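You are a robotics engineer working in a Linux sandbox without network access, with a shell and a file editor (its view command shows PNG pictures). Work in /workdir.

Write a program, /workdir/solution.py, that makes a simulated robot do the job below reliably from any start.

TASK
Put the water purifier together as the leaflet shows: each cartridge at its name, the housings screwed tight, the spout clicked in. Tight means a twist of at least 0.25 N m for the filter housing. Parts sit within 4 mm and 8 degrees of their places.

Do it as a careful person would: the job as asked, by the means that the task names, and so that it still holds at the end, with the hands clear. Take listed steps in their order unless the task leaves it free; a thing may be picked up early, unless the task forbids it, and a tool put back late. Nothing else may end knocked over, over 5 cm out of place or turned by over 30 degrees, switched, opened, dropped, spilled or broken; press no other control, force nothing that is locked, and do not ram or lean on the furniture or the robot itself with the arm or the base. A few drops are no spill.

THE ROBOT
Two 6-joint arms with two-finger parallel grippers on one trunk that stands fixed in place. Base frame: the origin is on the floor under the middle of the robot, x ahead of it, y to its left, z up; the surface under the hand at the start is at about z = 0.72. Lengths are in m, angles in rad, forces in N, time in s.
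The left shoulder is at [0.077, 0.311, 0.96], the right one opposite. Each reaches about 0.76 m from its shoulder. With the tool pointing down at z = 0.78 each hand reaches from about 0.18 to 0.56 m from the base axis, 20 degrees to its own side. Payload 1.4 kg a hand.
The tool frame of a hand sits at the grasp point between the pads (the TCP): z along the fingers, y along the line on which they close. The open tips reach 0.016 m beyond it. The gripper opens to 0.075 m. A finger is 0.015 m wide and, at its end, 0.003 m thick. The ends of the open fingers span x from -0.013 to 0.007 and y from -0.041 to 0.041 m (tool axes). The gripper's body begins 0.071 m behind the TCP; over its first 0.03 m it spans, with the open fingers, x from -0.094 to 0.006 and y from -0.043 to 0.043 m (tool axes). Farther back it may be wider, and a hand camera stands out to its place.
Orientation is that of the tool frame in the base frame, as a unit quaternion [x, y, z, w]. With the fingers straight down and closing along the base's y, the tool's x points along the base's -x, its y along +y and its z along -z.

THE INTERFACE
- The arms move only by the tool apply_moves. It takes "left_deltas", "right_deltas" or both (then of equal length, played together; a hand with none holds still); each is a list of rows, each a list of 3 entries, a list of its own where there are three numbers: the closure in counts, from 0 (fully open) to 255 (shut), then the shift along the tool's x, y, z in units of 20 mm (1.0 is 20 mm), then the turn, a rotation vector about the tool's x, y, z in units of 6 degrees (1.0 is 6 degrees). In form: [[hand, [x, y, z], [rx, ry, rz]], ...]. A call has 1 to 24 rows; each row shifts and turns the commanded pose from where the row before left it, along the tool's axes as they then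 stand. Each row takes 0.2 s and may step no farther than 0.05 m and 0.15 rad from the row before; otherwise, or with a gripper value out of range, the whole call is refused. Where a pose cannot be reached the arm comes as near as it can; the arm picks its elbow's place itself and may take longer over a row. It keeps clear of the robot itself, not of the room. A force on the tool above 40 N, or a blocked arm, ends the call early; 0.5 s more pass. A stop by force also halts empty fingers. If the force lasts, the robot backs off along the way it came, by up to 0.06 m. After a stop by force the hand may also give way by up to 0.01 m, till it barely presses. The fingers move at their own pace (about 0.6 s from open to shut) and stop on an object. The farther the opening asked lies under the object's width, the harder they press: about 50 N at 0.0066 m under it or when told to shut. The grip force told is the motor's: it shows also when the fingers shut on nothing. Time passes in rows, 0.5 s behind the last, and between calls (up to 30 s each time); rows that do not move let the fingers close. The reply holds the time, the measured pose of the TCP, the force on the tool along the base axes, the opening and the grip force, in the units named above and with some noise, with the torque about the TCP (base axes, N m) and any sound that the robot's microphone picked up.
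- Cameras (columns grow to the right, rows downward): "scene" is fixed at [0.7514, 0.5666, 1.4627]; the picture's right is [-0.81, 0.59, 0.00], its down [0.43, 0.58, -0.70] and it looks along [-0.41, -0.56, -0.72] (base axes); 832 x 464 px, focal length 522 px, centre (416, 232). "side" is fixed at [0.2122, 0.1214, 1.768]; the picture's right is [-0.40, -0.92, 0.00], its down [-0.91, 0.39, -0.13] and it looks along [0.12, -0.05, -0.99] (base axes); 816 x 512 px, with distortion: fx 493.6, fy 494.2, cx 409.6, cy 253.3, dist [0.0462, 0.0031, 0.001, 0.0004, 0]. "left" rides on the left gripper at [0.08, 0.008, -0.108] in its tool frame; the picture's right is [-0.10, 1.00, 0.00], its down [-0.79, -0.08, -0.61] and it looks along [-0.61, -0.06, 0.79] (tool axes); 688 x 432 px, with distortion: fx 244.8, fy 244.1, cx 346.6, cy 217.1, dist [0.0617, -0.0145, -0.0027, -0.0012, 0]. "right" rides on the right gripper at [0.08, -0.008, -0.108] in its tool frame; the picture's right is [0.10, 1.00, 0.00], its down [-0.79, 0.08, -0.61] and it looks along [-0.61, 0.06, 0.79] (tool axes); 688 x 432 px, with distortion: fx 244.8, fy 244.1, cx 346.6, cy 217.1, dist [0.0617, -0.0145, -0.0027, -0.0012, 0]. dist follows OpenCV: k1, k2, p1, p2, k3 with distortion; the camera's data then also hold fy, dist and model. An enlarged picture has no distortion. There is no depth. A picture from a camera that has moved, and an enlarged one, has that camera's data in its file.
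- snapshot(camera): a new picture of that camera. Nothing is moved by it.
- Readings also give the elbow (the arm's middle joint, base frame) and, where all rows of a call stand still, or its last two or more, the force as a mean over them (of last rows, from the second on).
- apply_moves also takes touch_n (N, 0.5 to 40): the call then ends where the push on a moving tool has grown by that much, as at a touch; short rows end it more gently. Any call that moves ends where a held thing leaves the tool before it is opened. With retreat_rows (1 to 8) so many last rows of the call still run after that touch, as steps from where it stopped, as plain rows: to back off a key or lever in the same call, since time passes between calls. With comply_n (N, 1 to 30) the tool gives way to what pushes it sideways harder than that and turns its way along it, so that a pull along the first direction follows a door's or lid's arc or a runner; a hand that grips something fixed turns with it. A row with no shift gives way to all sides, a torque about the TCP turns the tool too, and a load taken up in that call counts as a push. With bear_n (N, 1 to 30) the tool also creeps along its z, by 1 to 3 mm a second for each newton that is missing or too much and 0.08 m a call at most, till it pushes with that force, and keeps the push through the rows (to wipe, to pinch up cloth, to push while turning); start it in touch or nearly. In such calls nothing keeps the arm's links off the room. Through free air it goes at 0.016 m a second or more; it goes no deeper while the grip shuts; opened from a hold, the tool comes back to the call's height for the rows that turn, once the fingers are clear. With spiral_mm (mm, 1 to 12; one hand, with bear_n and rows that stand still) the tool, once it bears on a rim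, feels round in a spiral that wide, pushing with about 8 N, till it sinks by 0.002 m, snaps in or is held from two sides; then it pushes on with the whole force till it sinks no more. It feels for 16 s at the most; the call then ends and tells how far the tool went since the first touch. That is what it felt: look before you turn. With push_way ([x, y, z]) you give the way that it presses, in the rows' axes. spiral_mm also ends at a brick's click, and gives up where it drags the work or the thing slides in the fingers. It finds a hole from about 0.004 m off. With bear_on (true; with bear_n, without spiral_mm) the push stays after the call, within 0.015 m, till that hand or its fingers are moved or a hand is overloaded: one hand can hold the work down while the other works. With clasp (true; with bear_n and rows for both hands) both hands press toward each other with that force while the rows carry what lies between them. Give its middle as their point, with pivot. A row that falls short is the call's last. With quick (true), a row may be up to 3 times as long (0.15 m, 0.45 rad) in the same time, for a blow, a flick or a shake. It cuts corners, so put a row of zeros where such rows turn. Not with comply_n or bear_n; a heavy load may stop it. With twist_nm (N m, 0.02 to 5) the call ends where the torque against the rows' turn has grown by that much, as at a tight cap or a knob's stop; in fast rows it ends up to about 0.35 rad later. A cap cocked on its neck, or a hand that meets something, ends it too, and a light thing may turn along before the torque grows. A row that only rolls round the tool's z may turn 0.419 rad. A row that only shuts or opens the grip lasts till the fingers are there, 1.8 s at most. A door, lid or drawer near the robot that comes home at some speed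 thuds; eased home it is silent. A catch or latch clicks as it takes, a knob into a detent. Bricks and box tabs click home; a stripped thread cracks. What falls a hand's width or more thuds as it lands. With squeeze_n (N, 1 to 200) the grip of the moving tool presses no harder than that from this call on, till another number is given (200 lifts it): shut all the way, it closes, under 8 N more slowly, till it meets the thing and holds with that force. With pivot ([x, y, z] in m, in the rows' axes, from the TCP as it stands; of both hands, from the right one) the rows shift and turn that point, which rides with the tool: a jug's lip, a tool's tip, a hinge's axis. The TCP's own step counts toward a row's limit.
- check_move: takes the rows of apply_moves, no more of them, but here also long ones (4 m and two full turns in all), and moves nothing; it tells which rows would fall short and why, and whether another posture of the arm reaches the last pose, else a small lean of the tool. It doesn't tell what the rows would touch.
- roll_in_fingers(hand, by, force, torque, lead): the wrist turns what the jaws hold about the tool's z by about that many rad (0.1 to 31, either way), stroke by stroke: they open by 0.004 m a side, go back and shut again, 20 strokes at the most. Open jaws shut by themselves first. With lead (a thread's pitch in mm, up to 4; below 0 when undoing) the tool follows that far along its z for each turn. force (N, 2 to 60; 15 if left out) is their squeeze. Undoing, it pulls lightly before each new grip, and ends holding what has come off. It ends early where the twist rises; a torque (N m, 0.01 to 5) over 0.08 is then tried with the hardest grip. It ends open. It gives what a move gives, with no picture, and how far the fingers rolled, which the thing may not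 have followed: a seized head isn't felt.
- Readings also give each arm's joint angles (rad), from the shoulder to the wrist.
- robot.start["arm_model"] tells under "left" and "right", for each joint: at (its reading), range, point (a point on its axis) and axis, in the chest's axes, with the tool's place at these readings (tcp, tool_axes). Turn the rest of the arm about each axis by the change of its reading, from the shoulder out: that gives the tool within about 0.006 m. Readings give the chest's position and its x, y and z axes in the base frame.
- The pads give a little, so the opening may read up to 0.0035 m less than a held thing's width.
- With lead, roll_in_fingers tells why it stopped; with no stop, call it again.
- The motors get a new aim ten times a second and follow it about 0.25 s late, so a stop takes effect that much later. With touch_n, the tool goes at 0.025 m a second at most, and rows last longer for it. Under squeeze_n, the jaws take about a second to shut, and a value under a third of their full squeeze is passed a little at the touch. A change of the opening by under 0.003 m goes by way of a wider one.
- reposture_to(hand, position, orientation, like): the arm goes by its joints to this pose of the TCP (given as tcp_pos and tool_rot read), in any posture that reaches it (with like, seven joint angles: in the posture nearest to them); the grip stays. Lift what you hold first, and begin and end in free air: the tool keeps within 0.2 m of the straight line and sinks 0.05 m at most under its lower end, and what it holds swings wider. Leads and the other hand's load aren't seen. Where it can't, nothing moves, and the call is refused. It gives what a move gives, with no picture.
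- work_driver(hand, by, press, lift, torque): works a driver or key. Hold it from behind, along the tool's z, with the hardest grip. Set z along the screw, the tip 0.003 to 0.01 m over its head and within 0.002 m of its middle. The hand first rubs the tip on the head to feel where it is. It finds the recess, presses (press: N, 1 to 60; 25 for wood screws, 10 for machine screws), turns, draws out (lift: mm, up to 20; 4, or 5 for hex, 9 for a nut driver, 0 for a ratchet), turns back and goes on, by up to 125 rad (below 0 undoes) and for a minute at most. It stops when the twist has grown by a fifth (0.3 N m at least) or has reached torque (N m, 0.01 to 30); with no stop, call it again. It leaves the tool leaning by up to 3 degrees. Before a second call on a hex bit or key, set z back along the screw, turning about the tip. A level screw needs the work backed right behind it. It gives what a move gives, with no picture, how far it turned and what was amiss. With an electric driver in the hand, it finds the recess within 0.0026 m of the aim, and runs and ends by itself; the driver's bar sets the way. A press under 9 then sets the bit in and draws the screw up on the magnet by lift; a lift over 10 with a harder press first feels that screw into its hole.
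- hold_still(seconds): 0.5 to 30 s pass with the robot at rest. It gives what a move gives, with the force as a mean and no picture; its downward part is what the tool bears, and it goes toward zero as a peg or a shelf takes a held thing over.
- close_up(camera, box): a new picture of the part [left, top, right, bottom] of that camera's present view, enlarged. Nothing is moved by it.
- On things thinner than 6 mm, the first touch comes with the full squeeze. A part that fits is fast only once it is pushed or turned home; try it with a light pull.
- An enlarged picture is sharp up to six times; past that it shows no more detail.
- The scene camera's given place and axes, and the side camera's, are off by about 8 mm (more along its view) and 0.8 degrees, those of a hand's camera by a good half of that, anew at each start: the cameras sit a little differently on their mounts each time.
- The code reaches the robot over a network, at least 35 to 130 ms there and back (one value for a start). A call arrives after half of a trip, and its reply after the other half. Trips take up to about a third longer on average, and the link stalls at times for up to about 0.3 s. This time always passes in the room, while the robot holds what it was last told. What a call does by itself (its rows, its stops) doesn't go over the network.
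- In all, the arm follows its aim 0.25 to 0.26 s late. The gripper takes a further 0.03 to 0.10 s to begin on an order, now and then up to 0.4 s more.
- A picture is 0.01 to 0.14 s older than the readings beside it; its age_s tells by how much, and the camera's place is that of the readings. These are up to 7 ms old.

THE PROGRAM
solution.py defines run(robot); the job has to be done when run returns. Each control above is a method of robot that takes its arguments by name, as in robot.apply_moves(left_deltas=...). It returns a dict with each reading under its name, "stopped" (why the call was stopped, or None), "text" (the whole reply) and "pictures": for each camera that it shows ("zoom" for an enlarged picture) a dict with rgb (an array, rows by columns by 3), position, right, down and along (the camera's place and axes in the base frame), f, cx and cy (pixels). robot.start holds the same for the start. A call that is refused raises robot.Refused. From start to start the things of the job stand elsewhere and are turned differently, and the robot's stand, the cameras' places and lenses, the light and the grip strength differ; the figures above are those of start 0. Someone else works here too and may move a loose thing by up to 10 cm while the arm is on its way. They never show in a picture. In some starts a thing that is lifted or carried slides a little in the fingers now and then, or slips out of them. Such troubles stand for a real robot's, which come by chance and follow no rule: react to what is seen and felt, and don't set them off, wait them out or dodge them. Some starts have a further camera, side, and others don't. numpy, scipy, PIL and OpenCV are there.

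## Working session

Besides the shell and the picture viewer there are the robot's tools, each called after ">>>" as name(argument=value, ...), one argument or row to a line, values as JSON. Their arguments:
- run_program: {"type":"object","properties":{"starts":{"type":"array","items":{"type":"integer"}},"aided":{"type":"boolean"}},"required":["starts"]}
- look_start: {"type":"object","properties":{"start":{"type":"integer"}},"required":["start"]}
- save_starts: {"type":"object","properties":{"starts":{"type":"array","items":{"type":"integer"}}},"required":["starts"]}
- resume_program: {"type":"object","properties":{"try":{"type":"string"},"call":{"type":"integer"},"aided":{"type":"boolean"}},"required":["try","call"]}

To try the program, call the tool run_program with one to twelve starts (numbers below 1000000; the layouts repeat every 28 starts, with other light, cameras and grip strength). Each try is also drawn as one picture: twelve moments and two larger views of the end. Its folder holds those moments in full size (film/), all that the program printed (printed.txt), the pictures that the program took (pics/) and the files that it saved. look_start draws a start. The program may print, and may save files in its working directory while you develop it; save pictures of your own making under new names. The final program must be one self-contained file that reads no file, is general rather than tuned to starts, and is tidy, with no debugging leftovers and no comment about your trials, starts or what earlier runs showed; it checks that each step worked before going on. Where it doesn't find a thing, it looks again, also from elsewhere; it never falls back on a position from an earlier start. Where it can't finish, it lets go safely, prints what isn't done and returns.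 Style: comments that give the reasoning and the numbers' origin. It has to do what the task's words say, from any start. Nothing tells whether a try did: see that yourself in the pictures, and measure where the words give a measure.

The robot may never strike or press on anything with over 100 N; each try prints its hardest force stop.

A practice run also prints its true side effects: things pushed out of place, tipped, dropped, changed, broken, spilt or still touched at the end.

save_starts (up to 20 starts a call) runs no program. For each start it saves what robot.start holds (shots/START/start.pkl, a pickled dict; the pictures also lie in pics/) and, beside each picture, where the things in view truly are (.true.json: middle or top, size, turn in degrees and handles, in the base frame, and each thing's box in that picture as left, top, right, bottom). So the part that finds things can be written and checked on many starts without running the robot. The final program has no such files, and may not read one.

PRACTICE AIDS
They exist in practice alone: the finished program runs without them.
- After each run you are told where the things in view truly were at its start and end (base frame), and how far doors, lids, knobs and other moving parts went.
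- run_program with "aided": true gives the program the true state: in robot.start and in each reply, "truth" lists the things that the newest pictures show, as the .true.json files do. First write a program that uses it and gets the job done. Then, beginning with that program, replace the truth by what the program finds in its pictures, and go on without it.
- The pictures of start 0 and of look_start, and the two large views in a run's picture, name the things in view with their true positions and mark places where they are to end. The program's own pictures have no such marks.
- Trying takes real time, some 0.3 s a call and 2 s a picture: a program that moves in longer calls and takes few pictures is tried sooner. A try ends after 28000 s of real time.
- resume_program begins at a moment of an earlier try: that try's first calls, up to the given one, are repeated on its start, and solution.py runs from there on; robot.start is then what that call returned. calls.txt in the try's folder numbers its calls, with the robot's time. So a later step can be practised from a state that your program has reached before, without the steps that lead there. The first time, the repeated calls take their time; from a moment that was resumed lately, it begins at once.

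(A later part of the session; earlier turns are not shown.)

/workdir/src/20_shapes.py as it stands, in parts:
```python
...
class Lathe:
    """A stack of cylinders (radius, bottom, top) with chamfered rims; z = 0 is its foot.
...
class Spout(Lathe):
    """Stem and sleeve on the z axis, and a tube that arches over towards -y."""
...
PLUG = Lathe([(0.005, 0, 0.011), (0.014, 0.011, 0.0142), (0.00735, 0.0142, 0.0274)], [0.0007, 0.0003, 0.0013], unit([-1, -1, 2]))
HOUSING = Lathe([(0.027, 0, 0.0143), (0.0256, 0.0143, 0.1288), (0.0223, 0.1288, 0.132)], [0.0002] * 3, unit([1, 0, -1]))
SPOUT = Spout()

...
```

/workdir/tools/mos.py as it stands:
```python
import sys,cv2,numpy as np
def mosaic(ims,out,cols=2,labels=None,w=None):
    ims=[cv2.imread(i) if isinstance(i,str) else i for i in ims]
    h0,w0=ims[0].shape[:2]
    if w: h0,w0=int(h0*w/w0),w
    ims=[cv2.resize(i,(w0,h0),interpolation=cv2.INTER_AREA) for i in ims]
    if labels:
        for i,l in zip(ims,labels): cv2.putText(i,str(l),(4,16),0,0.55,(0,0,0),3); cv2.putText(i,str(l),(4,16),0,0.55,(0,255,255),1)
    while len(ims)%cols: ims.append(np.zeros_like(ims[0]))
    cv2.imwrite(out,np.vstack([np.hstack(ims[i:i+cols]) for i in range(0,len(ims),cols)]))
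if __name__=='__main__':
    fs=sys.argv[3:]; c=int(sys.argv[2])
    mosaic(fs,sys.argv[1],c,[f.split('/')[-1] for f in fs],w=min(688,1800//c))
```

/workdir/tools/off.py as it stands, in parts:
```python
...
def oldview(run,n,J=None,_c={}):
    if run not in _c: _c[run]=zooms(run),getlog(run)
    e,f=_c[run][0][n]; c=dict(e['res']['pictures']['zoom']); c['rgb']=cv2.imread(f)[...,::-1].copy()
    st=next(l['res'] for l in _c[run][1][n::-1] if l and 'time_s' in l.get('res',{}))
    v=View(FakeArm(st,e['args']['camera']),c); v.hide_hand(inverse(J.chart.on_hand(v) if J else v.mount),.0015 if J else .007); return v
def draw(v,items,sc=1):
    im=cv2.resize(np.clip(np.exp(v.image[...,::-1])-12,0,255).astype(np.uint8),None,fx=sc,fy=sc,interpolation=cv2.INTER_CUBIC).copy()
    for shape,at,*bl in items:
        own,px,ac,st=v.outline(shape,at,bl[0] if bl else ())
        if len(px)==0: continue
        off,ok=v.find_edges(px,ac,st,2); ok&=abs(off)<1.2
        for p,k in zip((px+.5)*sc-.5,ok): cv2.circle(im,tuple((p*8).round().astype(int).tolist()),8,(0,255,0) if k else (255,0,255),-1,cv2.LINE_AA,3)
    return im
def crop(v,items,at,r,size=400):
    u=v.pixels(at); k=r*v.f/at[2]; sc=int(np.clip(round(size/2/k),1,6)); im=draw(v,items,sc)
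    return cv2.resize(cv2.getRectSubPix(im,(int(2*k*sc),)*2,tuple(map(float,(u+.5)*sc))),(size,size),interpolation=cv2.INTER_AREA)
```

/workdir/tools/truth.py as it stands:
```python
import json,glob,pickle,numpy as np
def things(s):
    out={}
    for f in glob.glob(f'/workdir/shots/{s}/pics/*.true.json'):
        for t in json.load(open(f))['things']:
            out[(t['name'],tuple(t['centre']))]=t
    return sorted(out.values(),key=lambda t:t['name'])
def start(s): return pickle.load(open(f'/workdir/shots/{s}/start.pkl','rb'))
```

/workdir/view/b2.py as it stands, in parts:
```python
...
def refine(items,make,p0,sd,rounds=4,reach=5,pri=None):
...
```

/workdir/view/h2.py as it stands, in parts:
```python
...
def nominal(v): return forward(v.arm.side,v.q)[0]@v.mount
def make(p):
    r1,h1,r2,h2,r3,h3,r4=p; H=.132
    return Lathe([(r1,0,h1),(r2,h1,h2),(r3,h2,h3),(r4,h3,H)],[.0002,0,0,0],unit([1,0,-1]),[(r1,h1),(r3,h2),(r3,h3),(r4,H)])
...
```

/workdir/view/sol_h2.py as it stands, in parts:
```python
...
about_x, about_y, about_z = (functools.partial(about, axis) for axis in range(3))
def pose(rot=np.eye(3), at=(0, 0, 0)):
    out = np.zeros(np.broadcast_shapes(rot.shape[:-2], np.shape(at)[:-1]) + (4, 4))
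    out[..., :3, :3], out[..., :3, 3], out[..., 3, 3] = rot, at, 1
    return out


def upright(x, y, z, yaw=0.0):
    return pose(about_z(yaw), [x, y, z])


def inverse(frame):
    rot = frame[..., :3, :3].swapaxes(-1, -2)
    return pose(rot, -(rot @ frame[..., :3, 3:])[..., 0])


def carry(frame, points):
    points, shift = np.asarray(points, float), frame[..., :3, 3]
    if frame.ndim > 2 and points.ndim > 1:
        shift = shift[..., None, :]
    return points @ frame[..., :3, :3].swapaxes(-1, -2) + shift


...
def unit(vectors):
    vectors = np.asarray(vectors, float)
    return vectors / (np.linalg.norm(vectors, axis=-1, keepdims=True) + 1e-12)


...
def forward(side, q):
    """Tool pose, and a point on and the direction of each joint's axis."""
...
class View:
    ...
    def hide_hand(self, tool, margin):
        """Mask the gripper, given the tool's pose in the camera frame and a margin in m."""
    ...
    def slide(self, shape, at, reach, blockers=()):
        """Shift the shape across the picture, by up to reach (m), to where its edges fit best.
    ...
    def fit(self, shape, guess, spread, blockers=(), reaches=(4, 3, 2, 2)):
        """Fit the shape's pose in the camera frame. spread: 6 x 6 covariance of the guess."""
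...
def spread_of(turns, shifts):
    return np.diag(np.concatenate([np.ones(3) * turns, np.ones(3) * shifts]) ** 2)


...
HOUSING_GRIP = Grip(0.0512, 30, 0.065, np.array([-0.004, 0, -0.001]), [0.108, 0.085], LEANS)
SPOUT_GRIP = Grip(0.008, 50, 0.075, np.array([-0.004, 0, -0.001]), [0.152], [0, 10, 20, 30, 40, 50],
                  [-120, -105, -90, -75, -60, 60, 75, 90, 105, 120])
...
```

View /tmp/m.png

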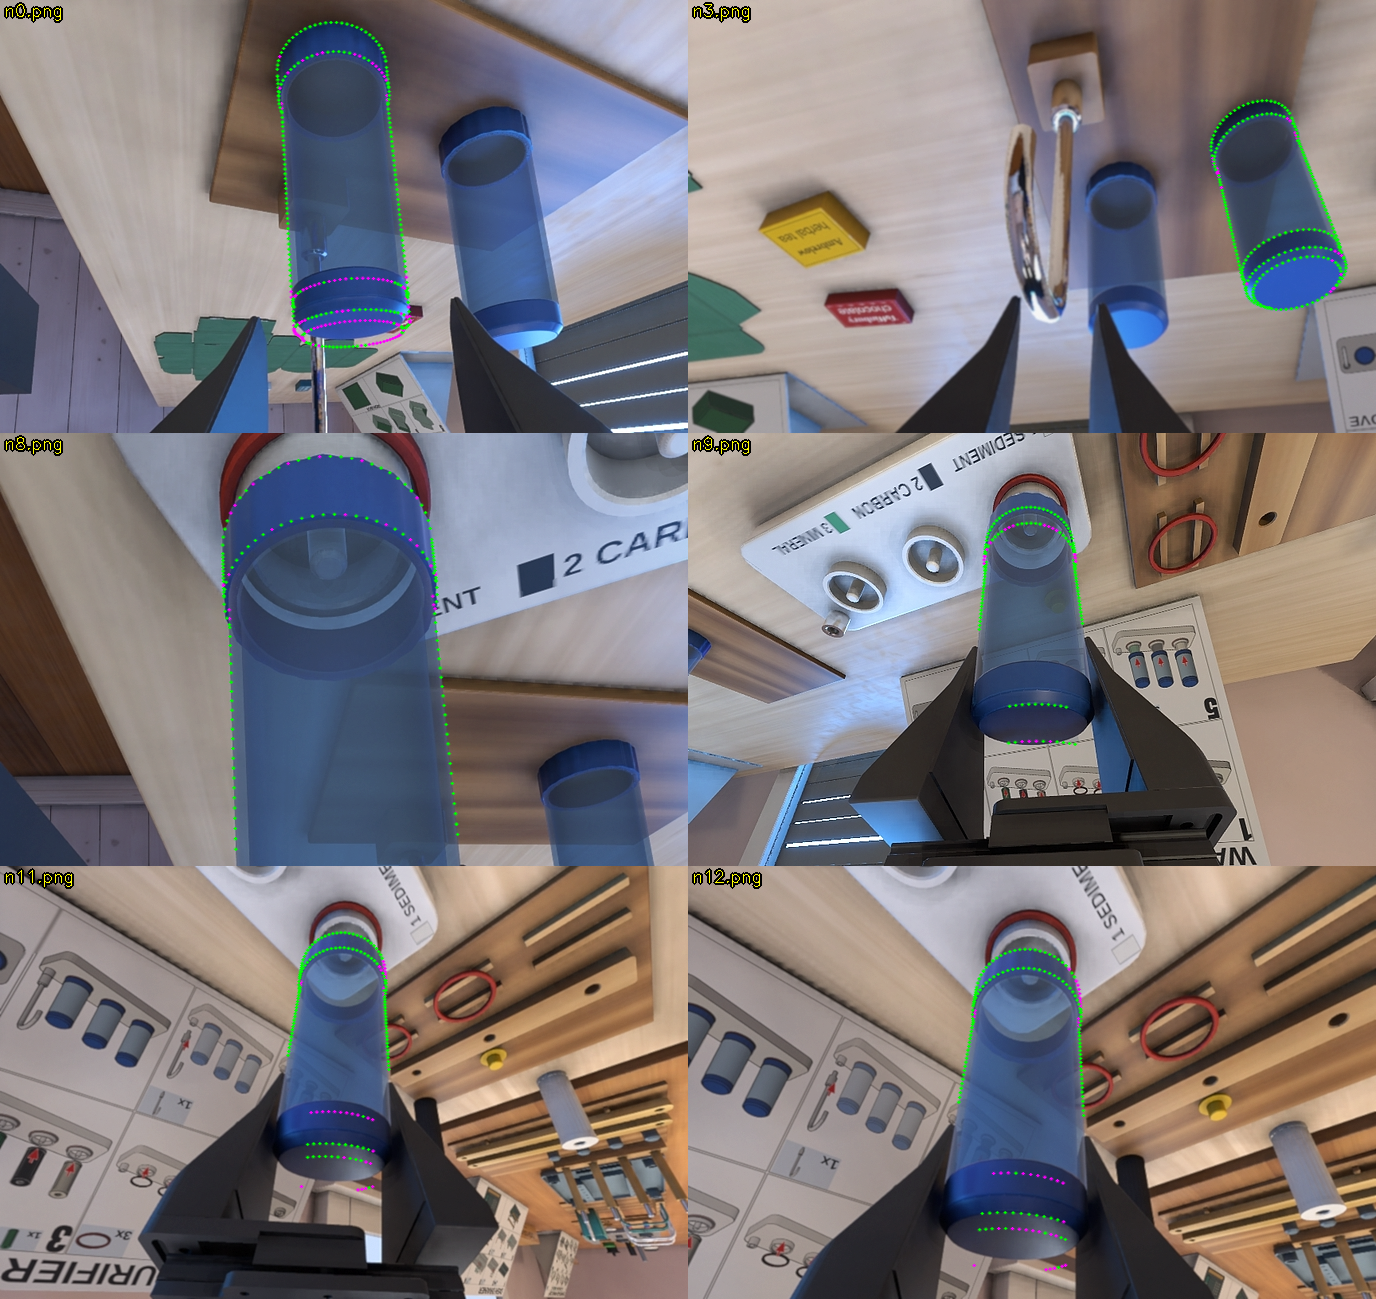

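```bash
cd /workdir && export OMP_NUM_THREADS=1 && python3 - <<'EOF'
import sys; sys.path.insert(0,'tools')
from truth import things
T=things(0)
for t in (T.values() if isinstance(T,dict) else T):
    if 'housing' in t['name'] or 'spout' in t['name']: print(t)
EOF
cat > view/h3.py <<'EOF'
s_=open('/workdir/view/h2.py').read().split("for run,n,xyz")[0]; exec(s_)
p0=np.array([.02657,.015,.02537,.1161,.0254,.1287,.022]); sh=make(p0); items=[]
def best(v,sh,starts,reach):
    out=[]
    for at in starts:
        for sc in (.94,.97,1,1.03,1.06):
          for tl in (-.06,0,.06):
            a=at@pose(at=sh.middle); a=pose(about_x(tl)@a[:3,:3],a[:3,3]*sc)@pose(at=-sh.middle)
            a=v.slide(sh,a,reach)[0]
            s=v.fit(sh,a,spread_of(.06,.01),reaches=(7,5,4,3,2))
            if s: out.append(s)
    return max(out,key=lambda s:s.support)
for run,n,xyz in (('023_start0',67,(.33,-.253,.728)),('023_start6',36,(.338,-.118,.72)),('023_start7',44,(.5,-.372,.728)),('023_start11',50,(.371,-.383,.728)),('023_start11',52,(.371,-.383,.728)),('023_start11',52,(.396,-.477,.728)),('023_start0',67,(.435,-.271,.728))):
    v=oldview(run,n); s=best(v,sh,[inverse(nominal(v))@upright(*xyz)],.04); print(run,n,round(s.support,2),s.count)
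    if s.support>.7: items.append([v,s.pose,()])
for run,ns,lean in (('023_start0',(76,77),40),('023_start6',(46,47),20),('023_start7',(52,53),20)):
    for n in ns:
        v=oldview(run,n); g=HOUSING_GRIP; v.hide_hand(inverse(v.mount),.003)
        s=best(v,sh,[inverse(v.mount)@inverse(h) for h,l in zip(g.holds,g.leans) if abs(np.degrees(l)-lean)<1],.012); print(run,n,round(s.support,2),s.count)
        if s.support>.7: items.append([v,s.pose,()])
b=refine(items,make,p0,np.ones(7)*1e-3,8,3)
for i,x in enumerate(items):
    s=x[0].fit(b,x[1],spread_of(.02,.003)); print(round(s.support,2),s.count,end='; ')
    cv2.imwrite(f'view/n{i}.png',draw(x[0],[(b,s.pose)]))
EOF
python3 view/h3.py; python3 tools/mos.py /tmp/m.png 2 view/n0.png view/n3.png view/n7.png view/n8.png view/n10.png view/n12.png
```

```text
{'name': 'filter housing', 'centre': [0.33, -0.253, 0.794], 'size': [0.054, 0.054, 0.132], 'yaw': -94.0, 'tilt': 0, 'foot_top_z': [0.728, 0.86]}
{'name': 'filter housing', 'centre': [0.435, -0.271, 0.794], 'size': [0.054, 0.054, 0.132], 'yaw': -74.0, 'tilt': 0, 'foot_top_z': [0.728, 0.86]}
{'name': 'filter housing', 'centre': [0.592, -0.192, 0.786], 'size': [0.054, 0.054, 0.132], 'yaw': -177.0, 'tilt': 0, 'foot_top_z': [0.72, 0.852], 'box': [-11, 267, 83, 339]}
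{'name': 'housing board', 'centre': [0.417, -0.299, 0.736], 'size': [0.18, 0.27, 0.032], 'yaw': -94.0, 'tilt': 0, 'foot_top_z': [0.72, 0.752], 'box': [-11, 210, 43, 268]}
{'name': 'purifier spout', 'centre': [0.315, -0.342, 0.834], 'size': [0.018, 0.069, 0.201], 'yaw': -94.0, 'tilt': 1, 'foot_top_z': [0.733, 0.936]}
023_start0 67 0.57 191
023_start6 36 0.84 289
023_start7 44 0.8 272
023_start11 50 0.62 215
023_start11 52 0.83 225
023_start11 52 0.81 144
023_start0 67 0.93 190
023_start0 76 0.8 176
023_start0 77 0.76 149
023_start6 46 0.9 183
023_start6 47 0.78 170
023_start7 52 0.83 173
023_start7 53 0.8 180
p [26.64, 15.21, 25.56, 116.07, 25.29, 128.52, 21.97] med 0.57
p [26.74, 15.26, 25.69, 116.02, 25.33, 128.44, 22.05] med 0.4
p [26.83, 15.31, 25.77, 115.98, 25.39, 128.4, 22.15] med 0.35
p [26.9, 15.36, 25.82, 115.95, 25.43, 128.36, 22.21] med 0.33
p [26.94, 15.36, 25.85, 115.92, 25.47, 128.35, 22.25] med 0.32
p [26.96, 15.37, 25.86, 115.91, 25.47, 128.34, 22.27] med 0.32
p [26.98, 15.37, 25.87, 115.9, 25.48, 128.33, 22.28] med 0.32
p [27.0, 15.37, 25.87, 115.9, 25.48, 128.34, 22.28] med 0.31
0.9 313; 0.84 286; 0.84 224; 0.71 127; 0.9 189; 0.85 189; 0.6 122; 0.92 190; 0.91 195; 0.88 186; 0.88 197; 
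```

View /tmp/m.png

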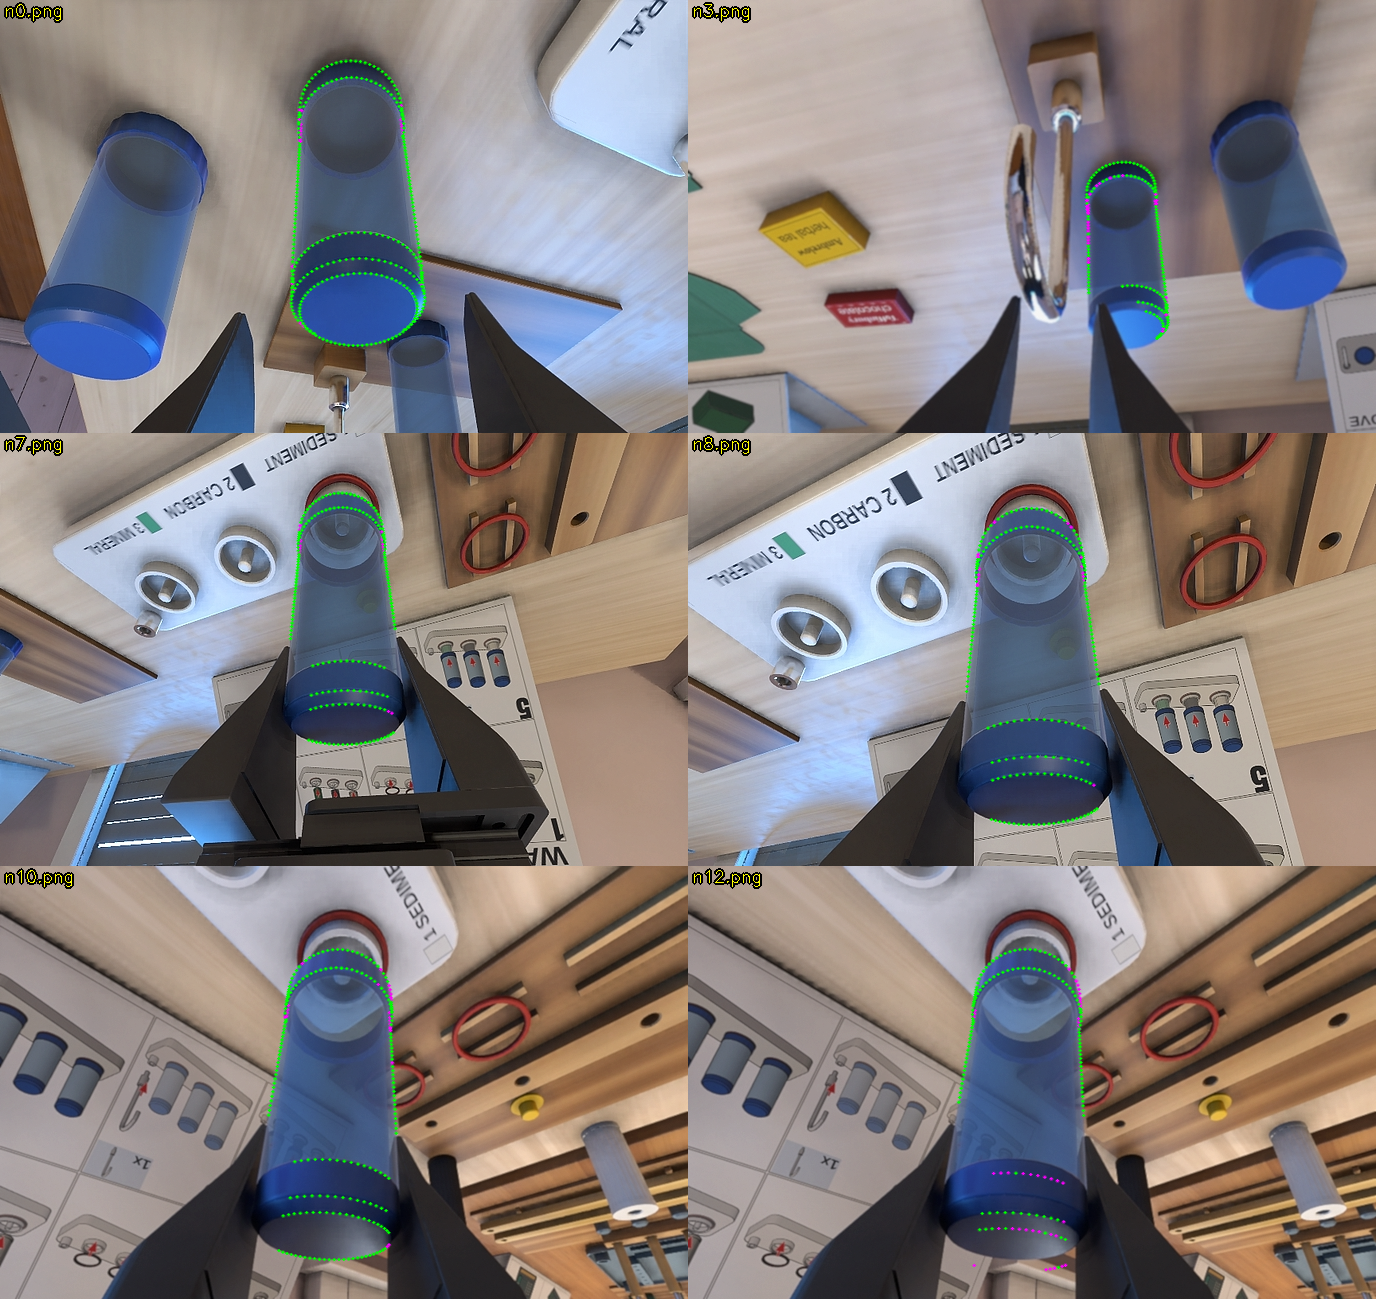

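```bash
cd /workdir && export OMP_NUM_THREADS=1 && python3 - <<'EOF'
import re
s=open('src/20_shapes.py').read()
s=s.replace("""HOUSING = Lathe([(0.027, 0, 0.0143), (0.0256, 0.0143, 0.1288), (0.0223, 0.1288, 0.132)], [0.0002] * 3, unit([1, 0, -1]))
""","""HOUSING = Lathe([(0.027, 0, 0.0154), (0.0258, 0.0154, 0.1159), (0.0255, 0.1159, 0.1283), (0.0223, 0.1283, 0.132)],
                [0.0002, 0, 0, 0], unit([1, 0, -1]),
                [(0.027, 0.0154), (0.0255, 0.1159), (0.0255, 0.1283), (0.0223, 0.132)])
""")
open('src/20_shapes.py','w').write(s)
EOF
cat > view/h4.py <<'EOF'
src=open('/workdir/view/b2.py').read().split("if __name__")[0]; exec(src)
def nominal(v): return forward(v.arm.side,v.q)[0]@v.mount
def make(p):
    r0,h0,r1,h1,c,r2,tube,tail,h2=p
    s=Spout(); s.solids=[(r0,0,h0),(r1,h0,h1),(r2,h1,h2)]; s.chamfers=[.0005,c,0]; s.marks=[(r1,h1),(r2,h2)]; s.tube=tube; s.tail=tail; return s
p0=np.array([.0047,.018,.009,.0475,.001,.0075,.004,.012,.049]); sh=make(p0); items=[]
def best(v,sh,starts,reach):
    out=[]
    for at in starts:
        for sc in (.97,1,1.03):
          for yaw in (-.2,-.1,0,.1,.2):
            a=at@pose(about_z(yaw),sh.middle); a=pose(a[:3,:3],a[:3,3]*sc)@pose(at=-sh.middle)
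            a=v.slide(sh,a,reach)[0]
            s=v.fit(sh,a,spread_of(.06,.01),reaches=(9,7,5,4,3,2))
            if s: out.append(s)
    return max(out,key=lambda s:s.count)
for run,n,c,yaw in (('023_start6',84,(.38,-.334),-88),('023_start11',52,(.273,-.496),-92),('023_start11',50,(.273,-.496),-92)):
    v=oldview(run,n); R=about_z(np.radians(yaw)); s=best(v,sh,[inverse(nominal(v))@pose(R,np.array([*c,.733])+R@Y*.0255)],.04); print(run,n,round(s.support,2),s.count)
    if s.support>.6: items.append([v,s.pose,()])
for run,ns,lean in (('023_start6',(91,92,102,118),20),('023_start11',(59,60,65,78),20)):
    prev=None
    for n in ns:
        v=oldview(run,n); g=SPOUT_GRIP; v.hide_hand(inverse(v.mount),.004)
        hs=[inverse(v.mount)@inverse(h) for h,l in zip(g.holds,g.leans) if abs(np.degrees(l)-lean)<1 and h[0,1]<-.99 or abs(np.degrees(l)-lean)<1 and h[0,1]>.99]
        s=best(v,sh,[prev] if prev is not None else hs,.012 if prev is None else .004); print(run,n,round(s.support,2),s.count); prev=s.pose
        if s.support>.6: items.append([v,s.pose,()])
b=refine(items,make,p0,np.ones(9)*1e-3,8,3)
for i,x in enumerate(items):
    s=x[0].fit(b,x[1],spread_of(.02,.003)); print(round(s.support,2),s.count,end='; ')
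    cv2.imwrite(f'view/n{i}.png',draw(x[0],[(b,s.pose)]))
    cv2.imwrite(f'view/k{i}.png',crop(x[0],[(b,s.pose)],carry(s.pose,Z*.03),.035,430))
EOF
rm view/n*.png; python3 view/h4.py; python3 tools/mos.py /tmp/m.png 3 view/k0.png view/k2.png view/k4.png view/k5.png view/k6.png view/k8.png view/k9.png view/k10.png;  python3 tools/mos.py /tmp/m2.png 2 view/n0.png view/n3.png view/n6.png view/n8.png
```

```text
023_start6 84 0.69 181
023_start11 52 0.76 192
023_start11 50 0.54 81
023_start6 91 0.79 126
023_start6 92 0.8 136
023_start6 102 0.82 234
023_start6 118 0.82 233
023_start11 59 0.7 119
023_start11 60 0.69 129
023_start11 65 0.65 178
023_start11 78 0.66 183
p [4.84, 17.66, 8.98, 47.19, 0.66, 7.47, 4.03, 12.0, 48.82] med 0.53
p [4.97, 17.39, 8.98, 46.79, 0.39, 7.46, 4.06, 12.0, 48.51] med 0.5
p [5.02, 17.31, 8.97, 46.65, 0.31, 7.45, 4.07, 12.0, 48.42] med 0.48
p [5.04, 17.27, 8.97, 46.55, 0.27, 7.44, 4.08, 12.0, 48.37] med 0.47
p [5.04, 17.24, 8.96, 46.5, 0.24, 7.43, 4.09, 12.0, 48.32] med 0.46
p [5.04, 17.23, 8.96, 46.48, 0.23, 7.42, 4.1, 12.0, 48.32] med 0.46
p [5.05, 17.21, 8.96, 46.45, 0.21, 7.42, 4.1, 12.0, 48.28] med 0.46
p [5.06, 17.18, 8.95, 46.37, 0.18, 7.41, 4.11, 12.0, 48.2] med 0.46
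0.68 176; 0.75 187; 0.75 119; 0.8 133; 0.82 230; 0.84 234; 0.69 112; 0.68 128; 0.66 178; 0.7 194; [ WARN:0@0.094] global loadsave.cpp:275 findDecoder imread_('view/k10.png'): can't open/read file: check file path/integrity
Traceback (most recent call last):
  File "/workdir/tools/mos.py", line 13, in <module>
    mosaic(fs,sys.argv[1],c,[f.split('/')[-1] for f in fs],w=min(688,1800//c))
    ~~~~~~^^^^^^^^^^^^^^^^^^^^^^^^^^^^^^^^^^^^^^^^^^^^^^^^^^^^^^^^^^^^^^^^^^^^
  File "/workdir/tools/mos.py", line 6, in mosaic
    ims=[cv2.resize(i,(w0,h0),interpolation=cv2.INTER_AREA) for i in ims]
         ~~~~~~~~~~^^^^^^^^^^^^^^^^^^^^^^^^^^^^^^^^^^^^^^^^
cv2.error: OpenCV(4.12.0) /io/opencv/modules/imgproc/src/resize.cpp:4208: error: (-215:Assertion failed) !ssize.empty() in function 'resize'
```

View /tmp/m.png

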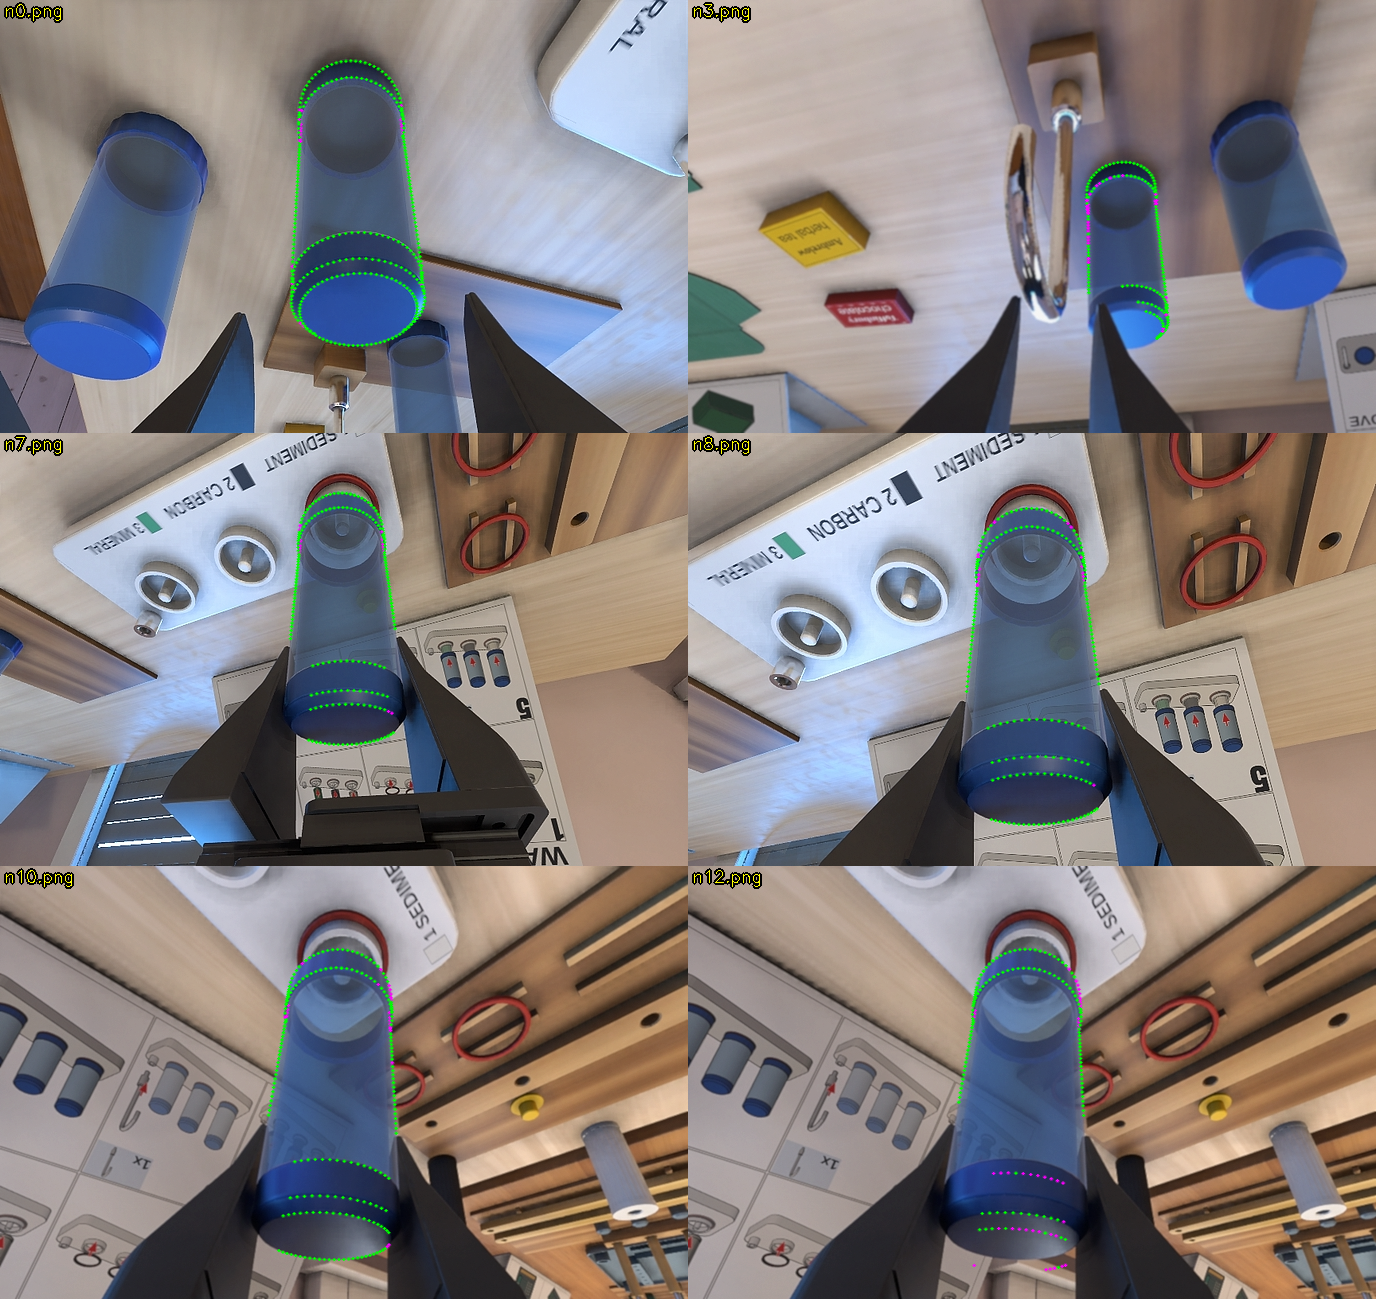

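View /tmp/m2.png

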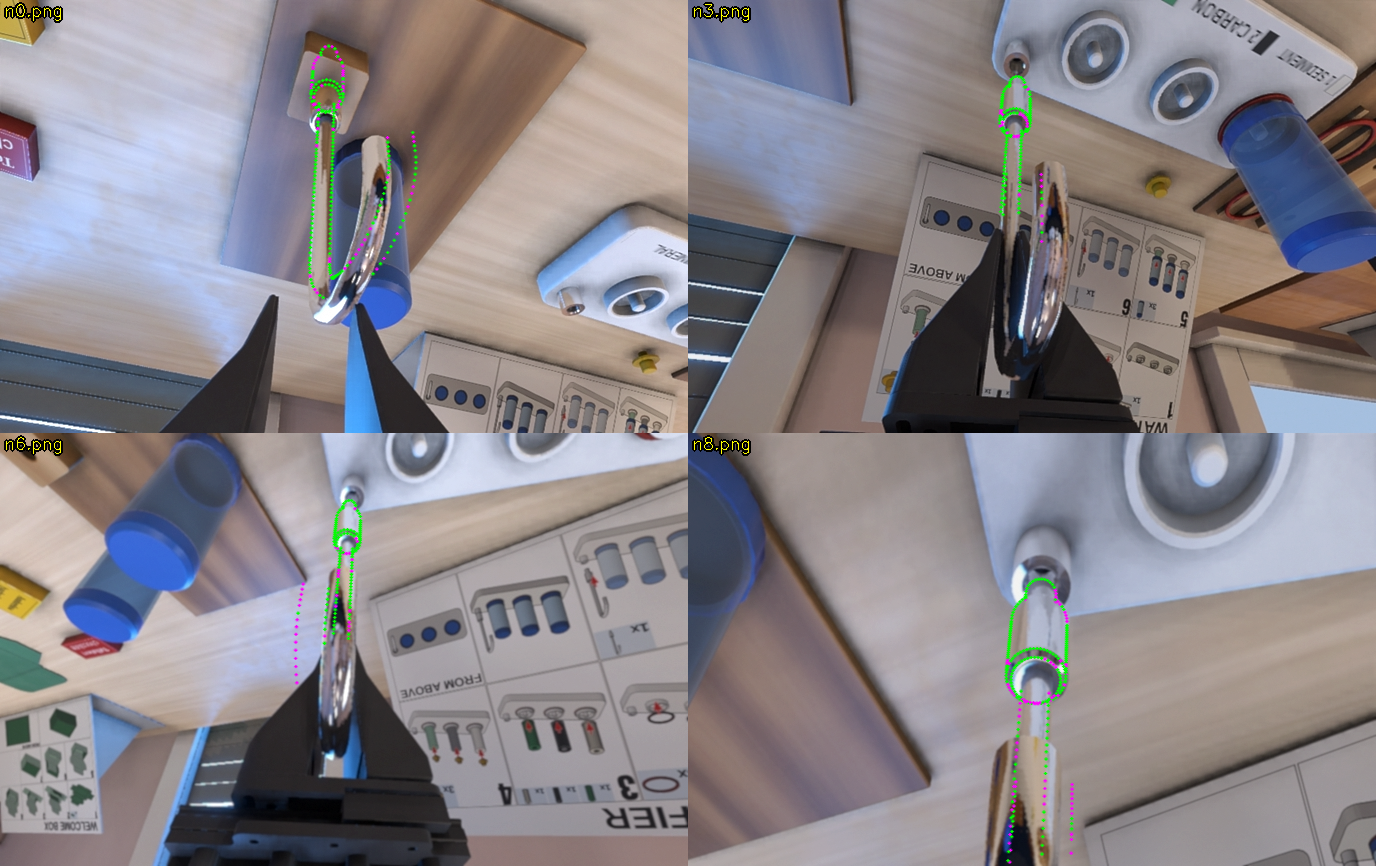

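```bash
cd /workdir && cat tools/dev.py tools/mkcal.py tools/truth.py; ls runs/011_start0 runs/011_start0/pics | tr '\n' ' '; ls view/*.pkl | tr '\n' ' '
```

```text
import sys,glob,pickle,json,os,numpy as np,cv2
sys.path.insert(0,'/workdir/tools')
np.set_printoptions(precision=4,suppress=True,linewidth=200)
def source(): return ''.join(open(f).read() for f in sorted(glob.glob('/workdir/src/*.py')))
open('/workdir/view/sol.py','w').write(source()) if not os.environ.get('KEEP') else None
sys.path.insert(0,'/workdir/view')
from sol import *
from mos import mosaic
from truth import things
def load(run):
    "log entries of a run, with the pictures put back"
    d=f'/workdir/runs/{run}'; L=pickle.load(open(d+'/log.pkl','rb'))
    fs=[f for f in sorted(glob.glob(d+'/pics/*.png'),key=lambda f:int(f.split('/')[-1].split('_')[0])) if '/000_' not in f]
    E=[l for l in L if l['name'] in('snapshot','close_up') and 'res' in l]
    assert len(E)==len(fs),(len(E),len(fs))
    st=L[0]['res']
    for l in L:
        if 'time_s' in l.get('res',{}): st=l['res']
        l.setdefault('state',st)
    for f,e in zip(fs,E): e['file']=f
    return L,E
def cam(e):
    c=dict(e['cam']) if 'cam' in e else dict(list(e['res']['pictures'].values())[0]); c['rgb']=cv2.imread(e['file'])[...,::-1].copy(); return c
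from t_base import *
for name in sys.argv[1:]:
    L,E=load(name); V=[view(e) for e in E]; M,mark=calibrate(V,lambda o:None); s=int(name.split('start')[1])%28
    b=[t for t in things(s) if 'base' in t['name']][0]
    G=mark.pose@inverse(upright(*b['centre'][:2],TABLE,np.radians(b['yaw'])))
    print(name,np.round([v.misfits[0] for v in M.views],1))
    for v in V: v.blurs={}; v.image=None
    for m,_ in M.fingers.values(): m.blurs={}; m.image=None
    pickle.dump((V,M,mark,G),open(f'/workdir/view/cal_{name}.pkl','wb'))
import json,glob,pickle,numpy as np
def things(s):
    out={}
    for f in glob.glob(f'/workdir/shots/{s}/pics/*.true.json'):
        for t in json.load(open(f))['things']:
            out[(t['name'],tuple(t['centre']))]=t
    return sorted(out.values(),key=lambda t:t['name'])
def start(s): return pickle.load(open(f'/workdir/shots/{s}/start.pkl','rb'))
runs/011_start0: calls.txt film film.png log.pkl pics printed.txt solution.py  runs/011_start0/pics: 000_left.json 000_left.png 000_right.json 000_right.png 000_scene.json 000_scene.png 000_side.json 000_side.png 002_zoom.json 002_zoom.png 003_zoom.json 003_zoom.png 006_zoom.json 006_zoom.png 007_zoom.json 007_zoom.png 009_zoom.json 009_zoom.png 010_zoom.json 010_zoom.png 013_zoom.json 013_zoom.png 014_zoom.json 014_zoom.png 016_zoom.json 016_zoom.png 017_zoom.json 017_zoom.png view/E1.pkl view/E2.pkl view/V.pkl view/V2.pkl view/cal_011_start0.pkl view/cal_011_start1.pkl view/cal_011_start10.pkl view/cal_011_start11.pkl view/cal_011_start2.pkl view/cal_011_start3.pkl view/cal_011_start4.pkl view/cal_011_start5.pkl view/cal_011_start6.pkl view/cal_011_start7.pkl view/cal_011_start8.pkl view/cal_011_start9.pkl view/h2.pkl view/truth0.pkl view/truth1.pkl view/truth10.pkl view/truth11.pkl view/truth2.pkl view/truth3.pkl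 view/truth4.pkl view/truth5.pkl view/truth6.pkl view/truth7.pkl view/truth8.pkl view/truth9.pkl 
```

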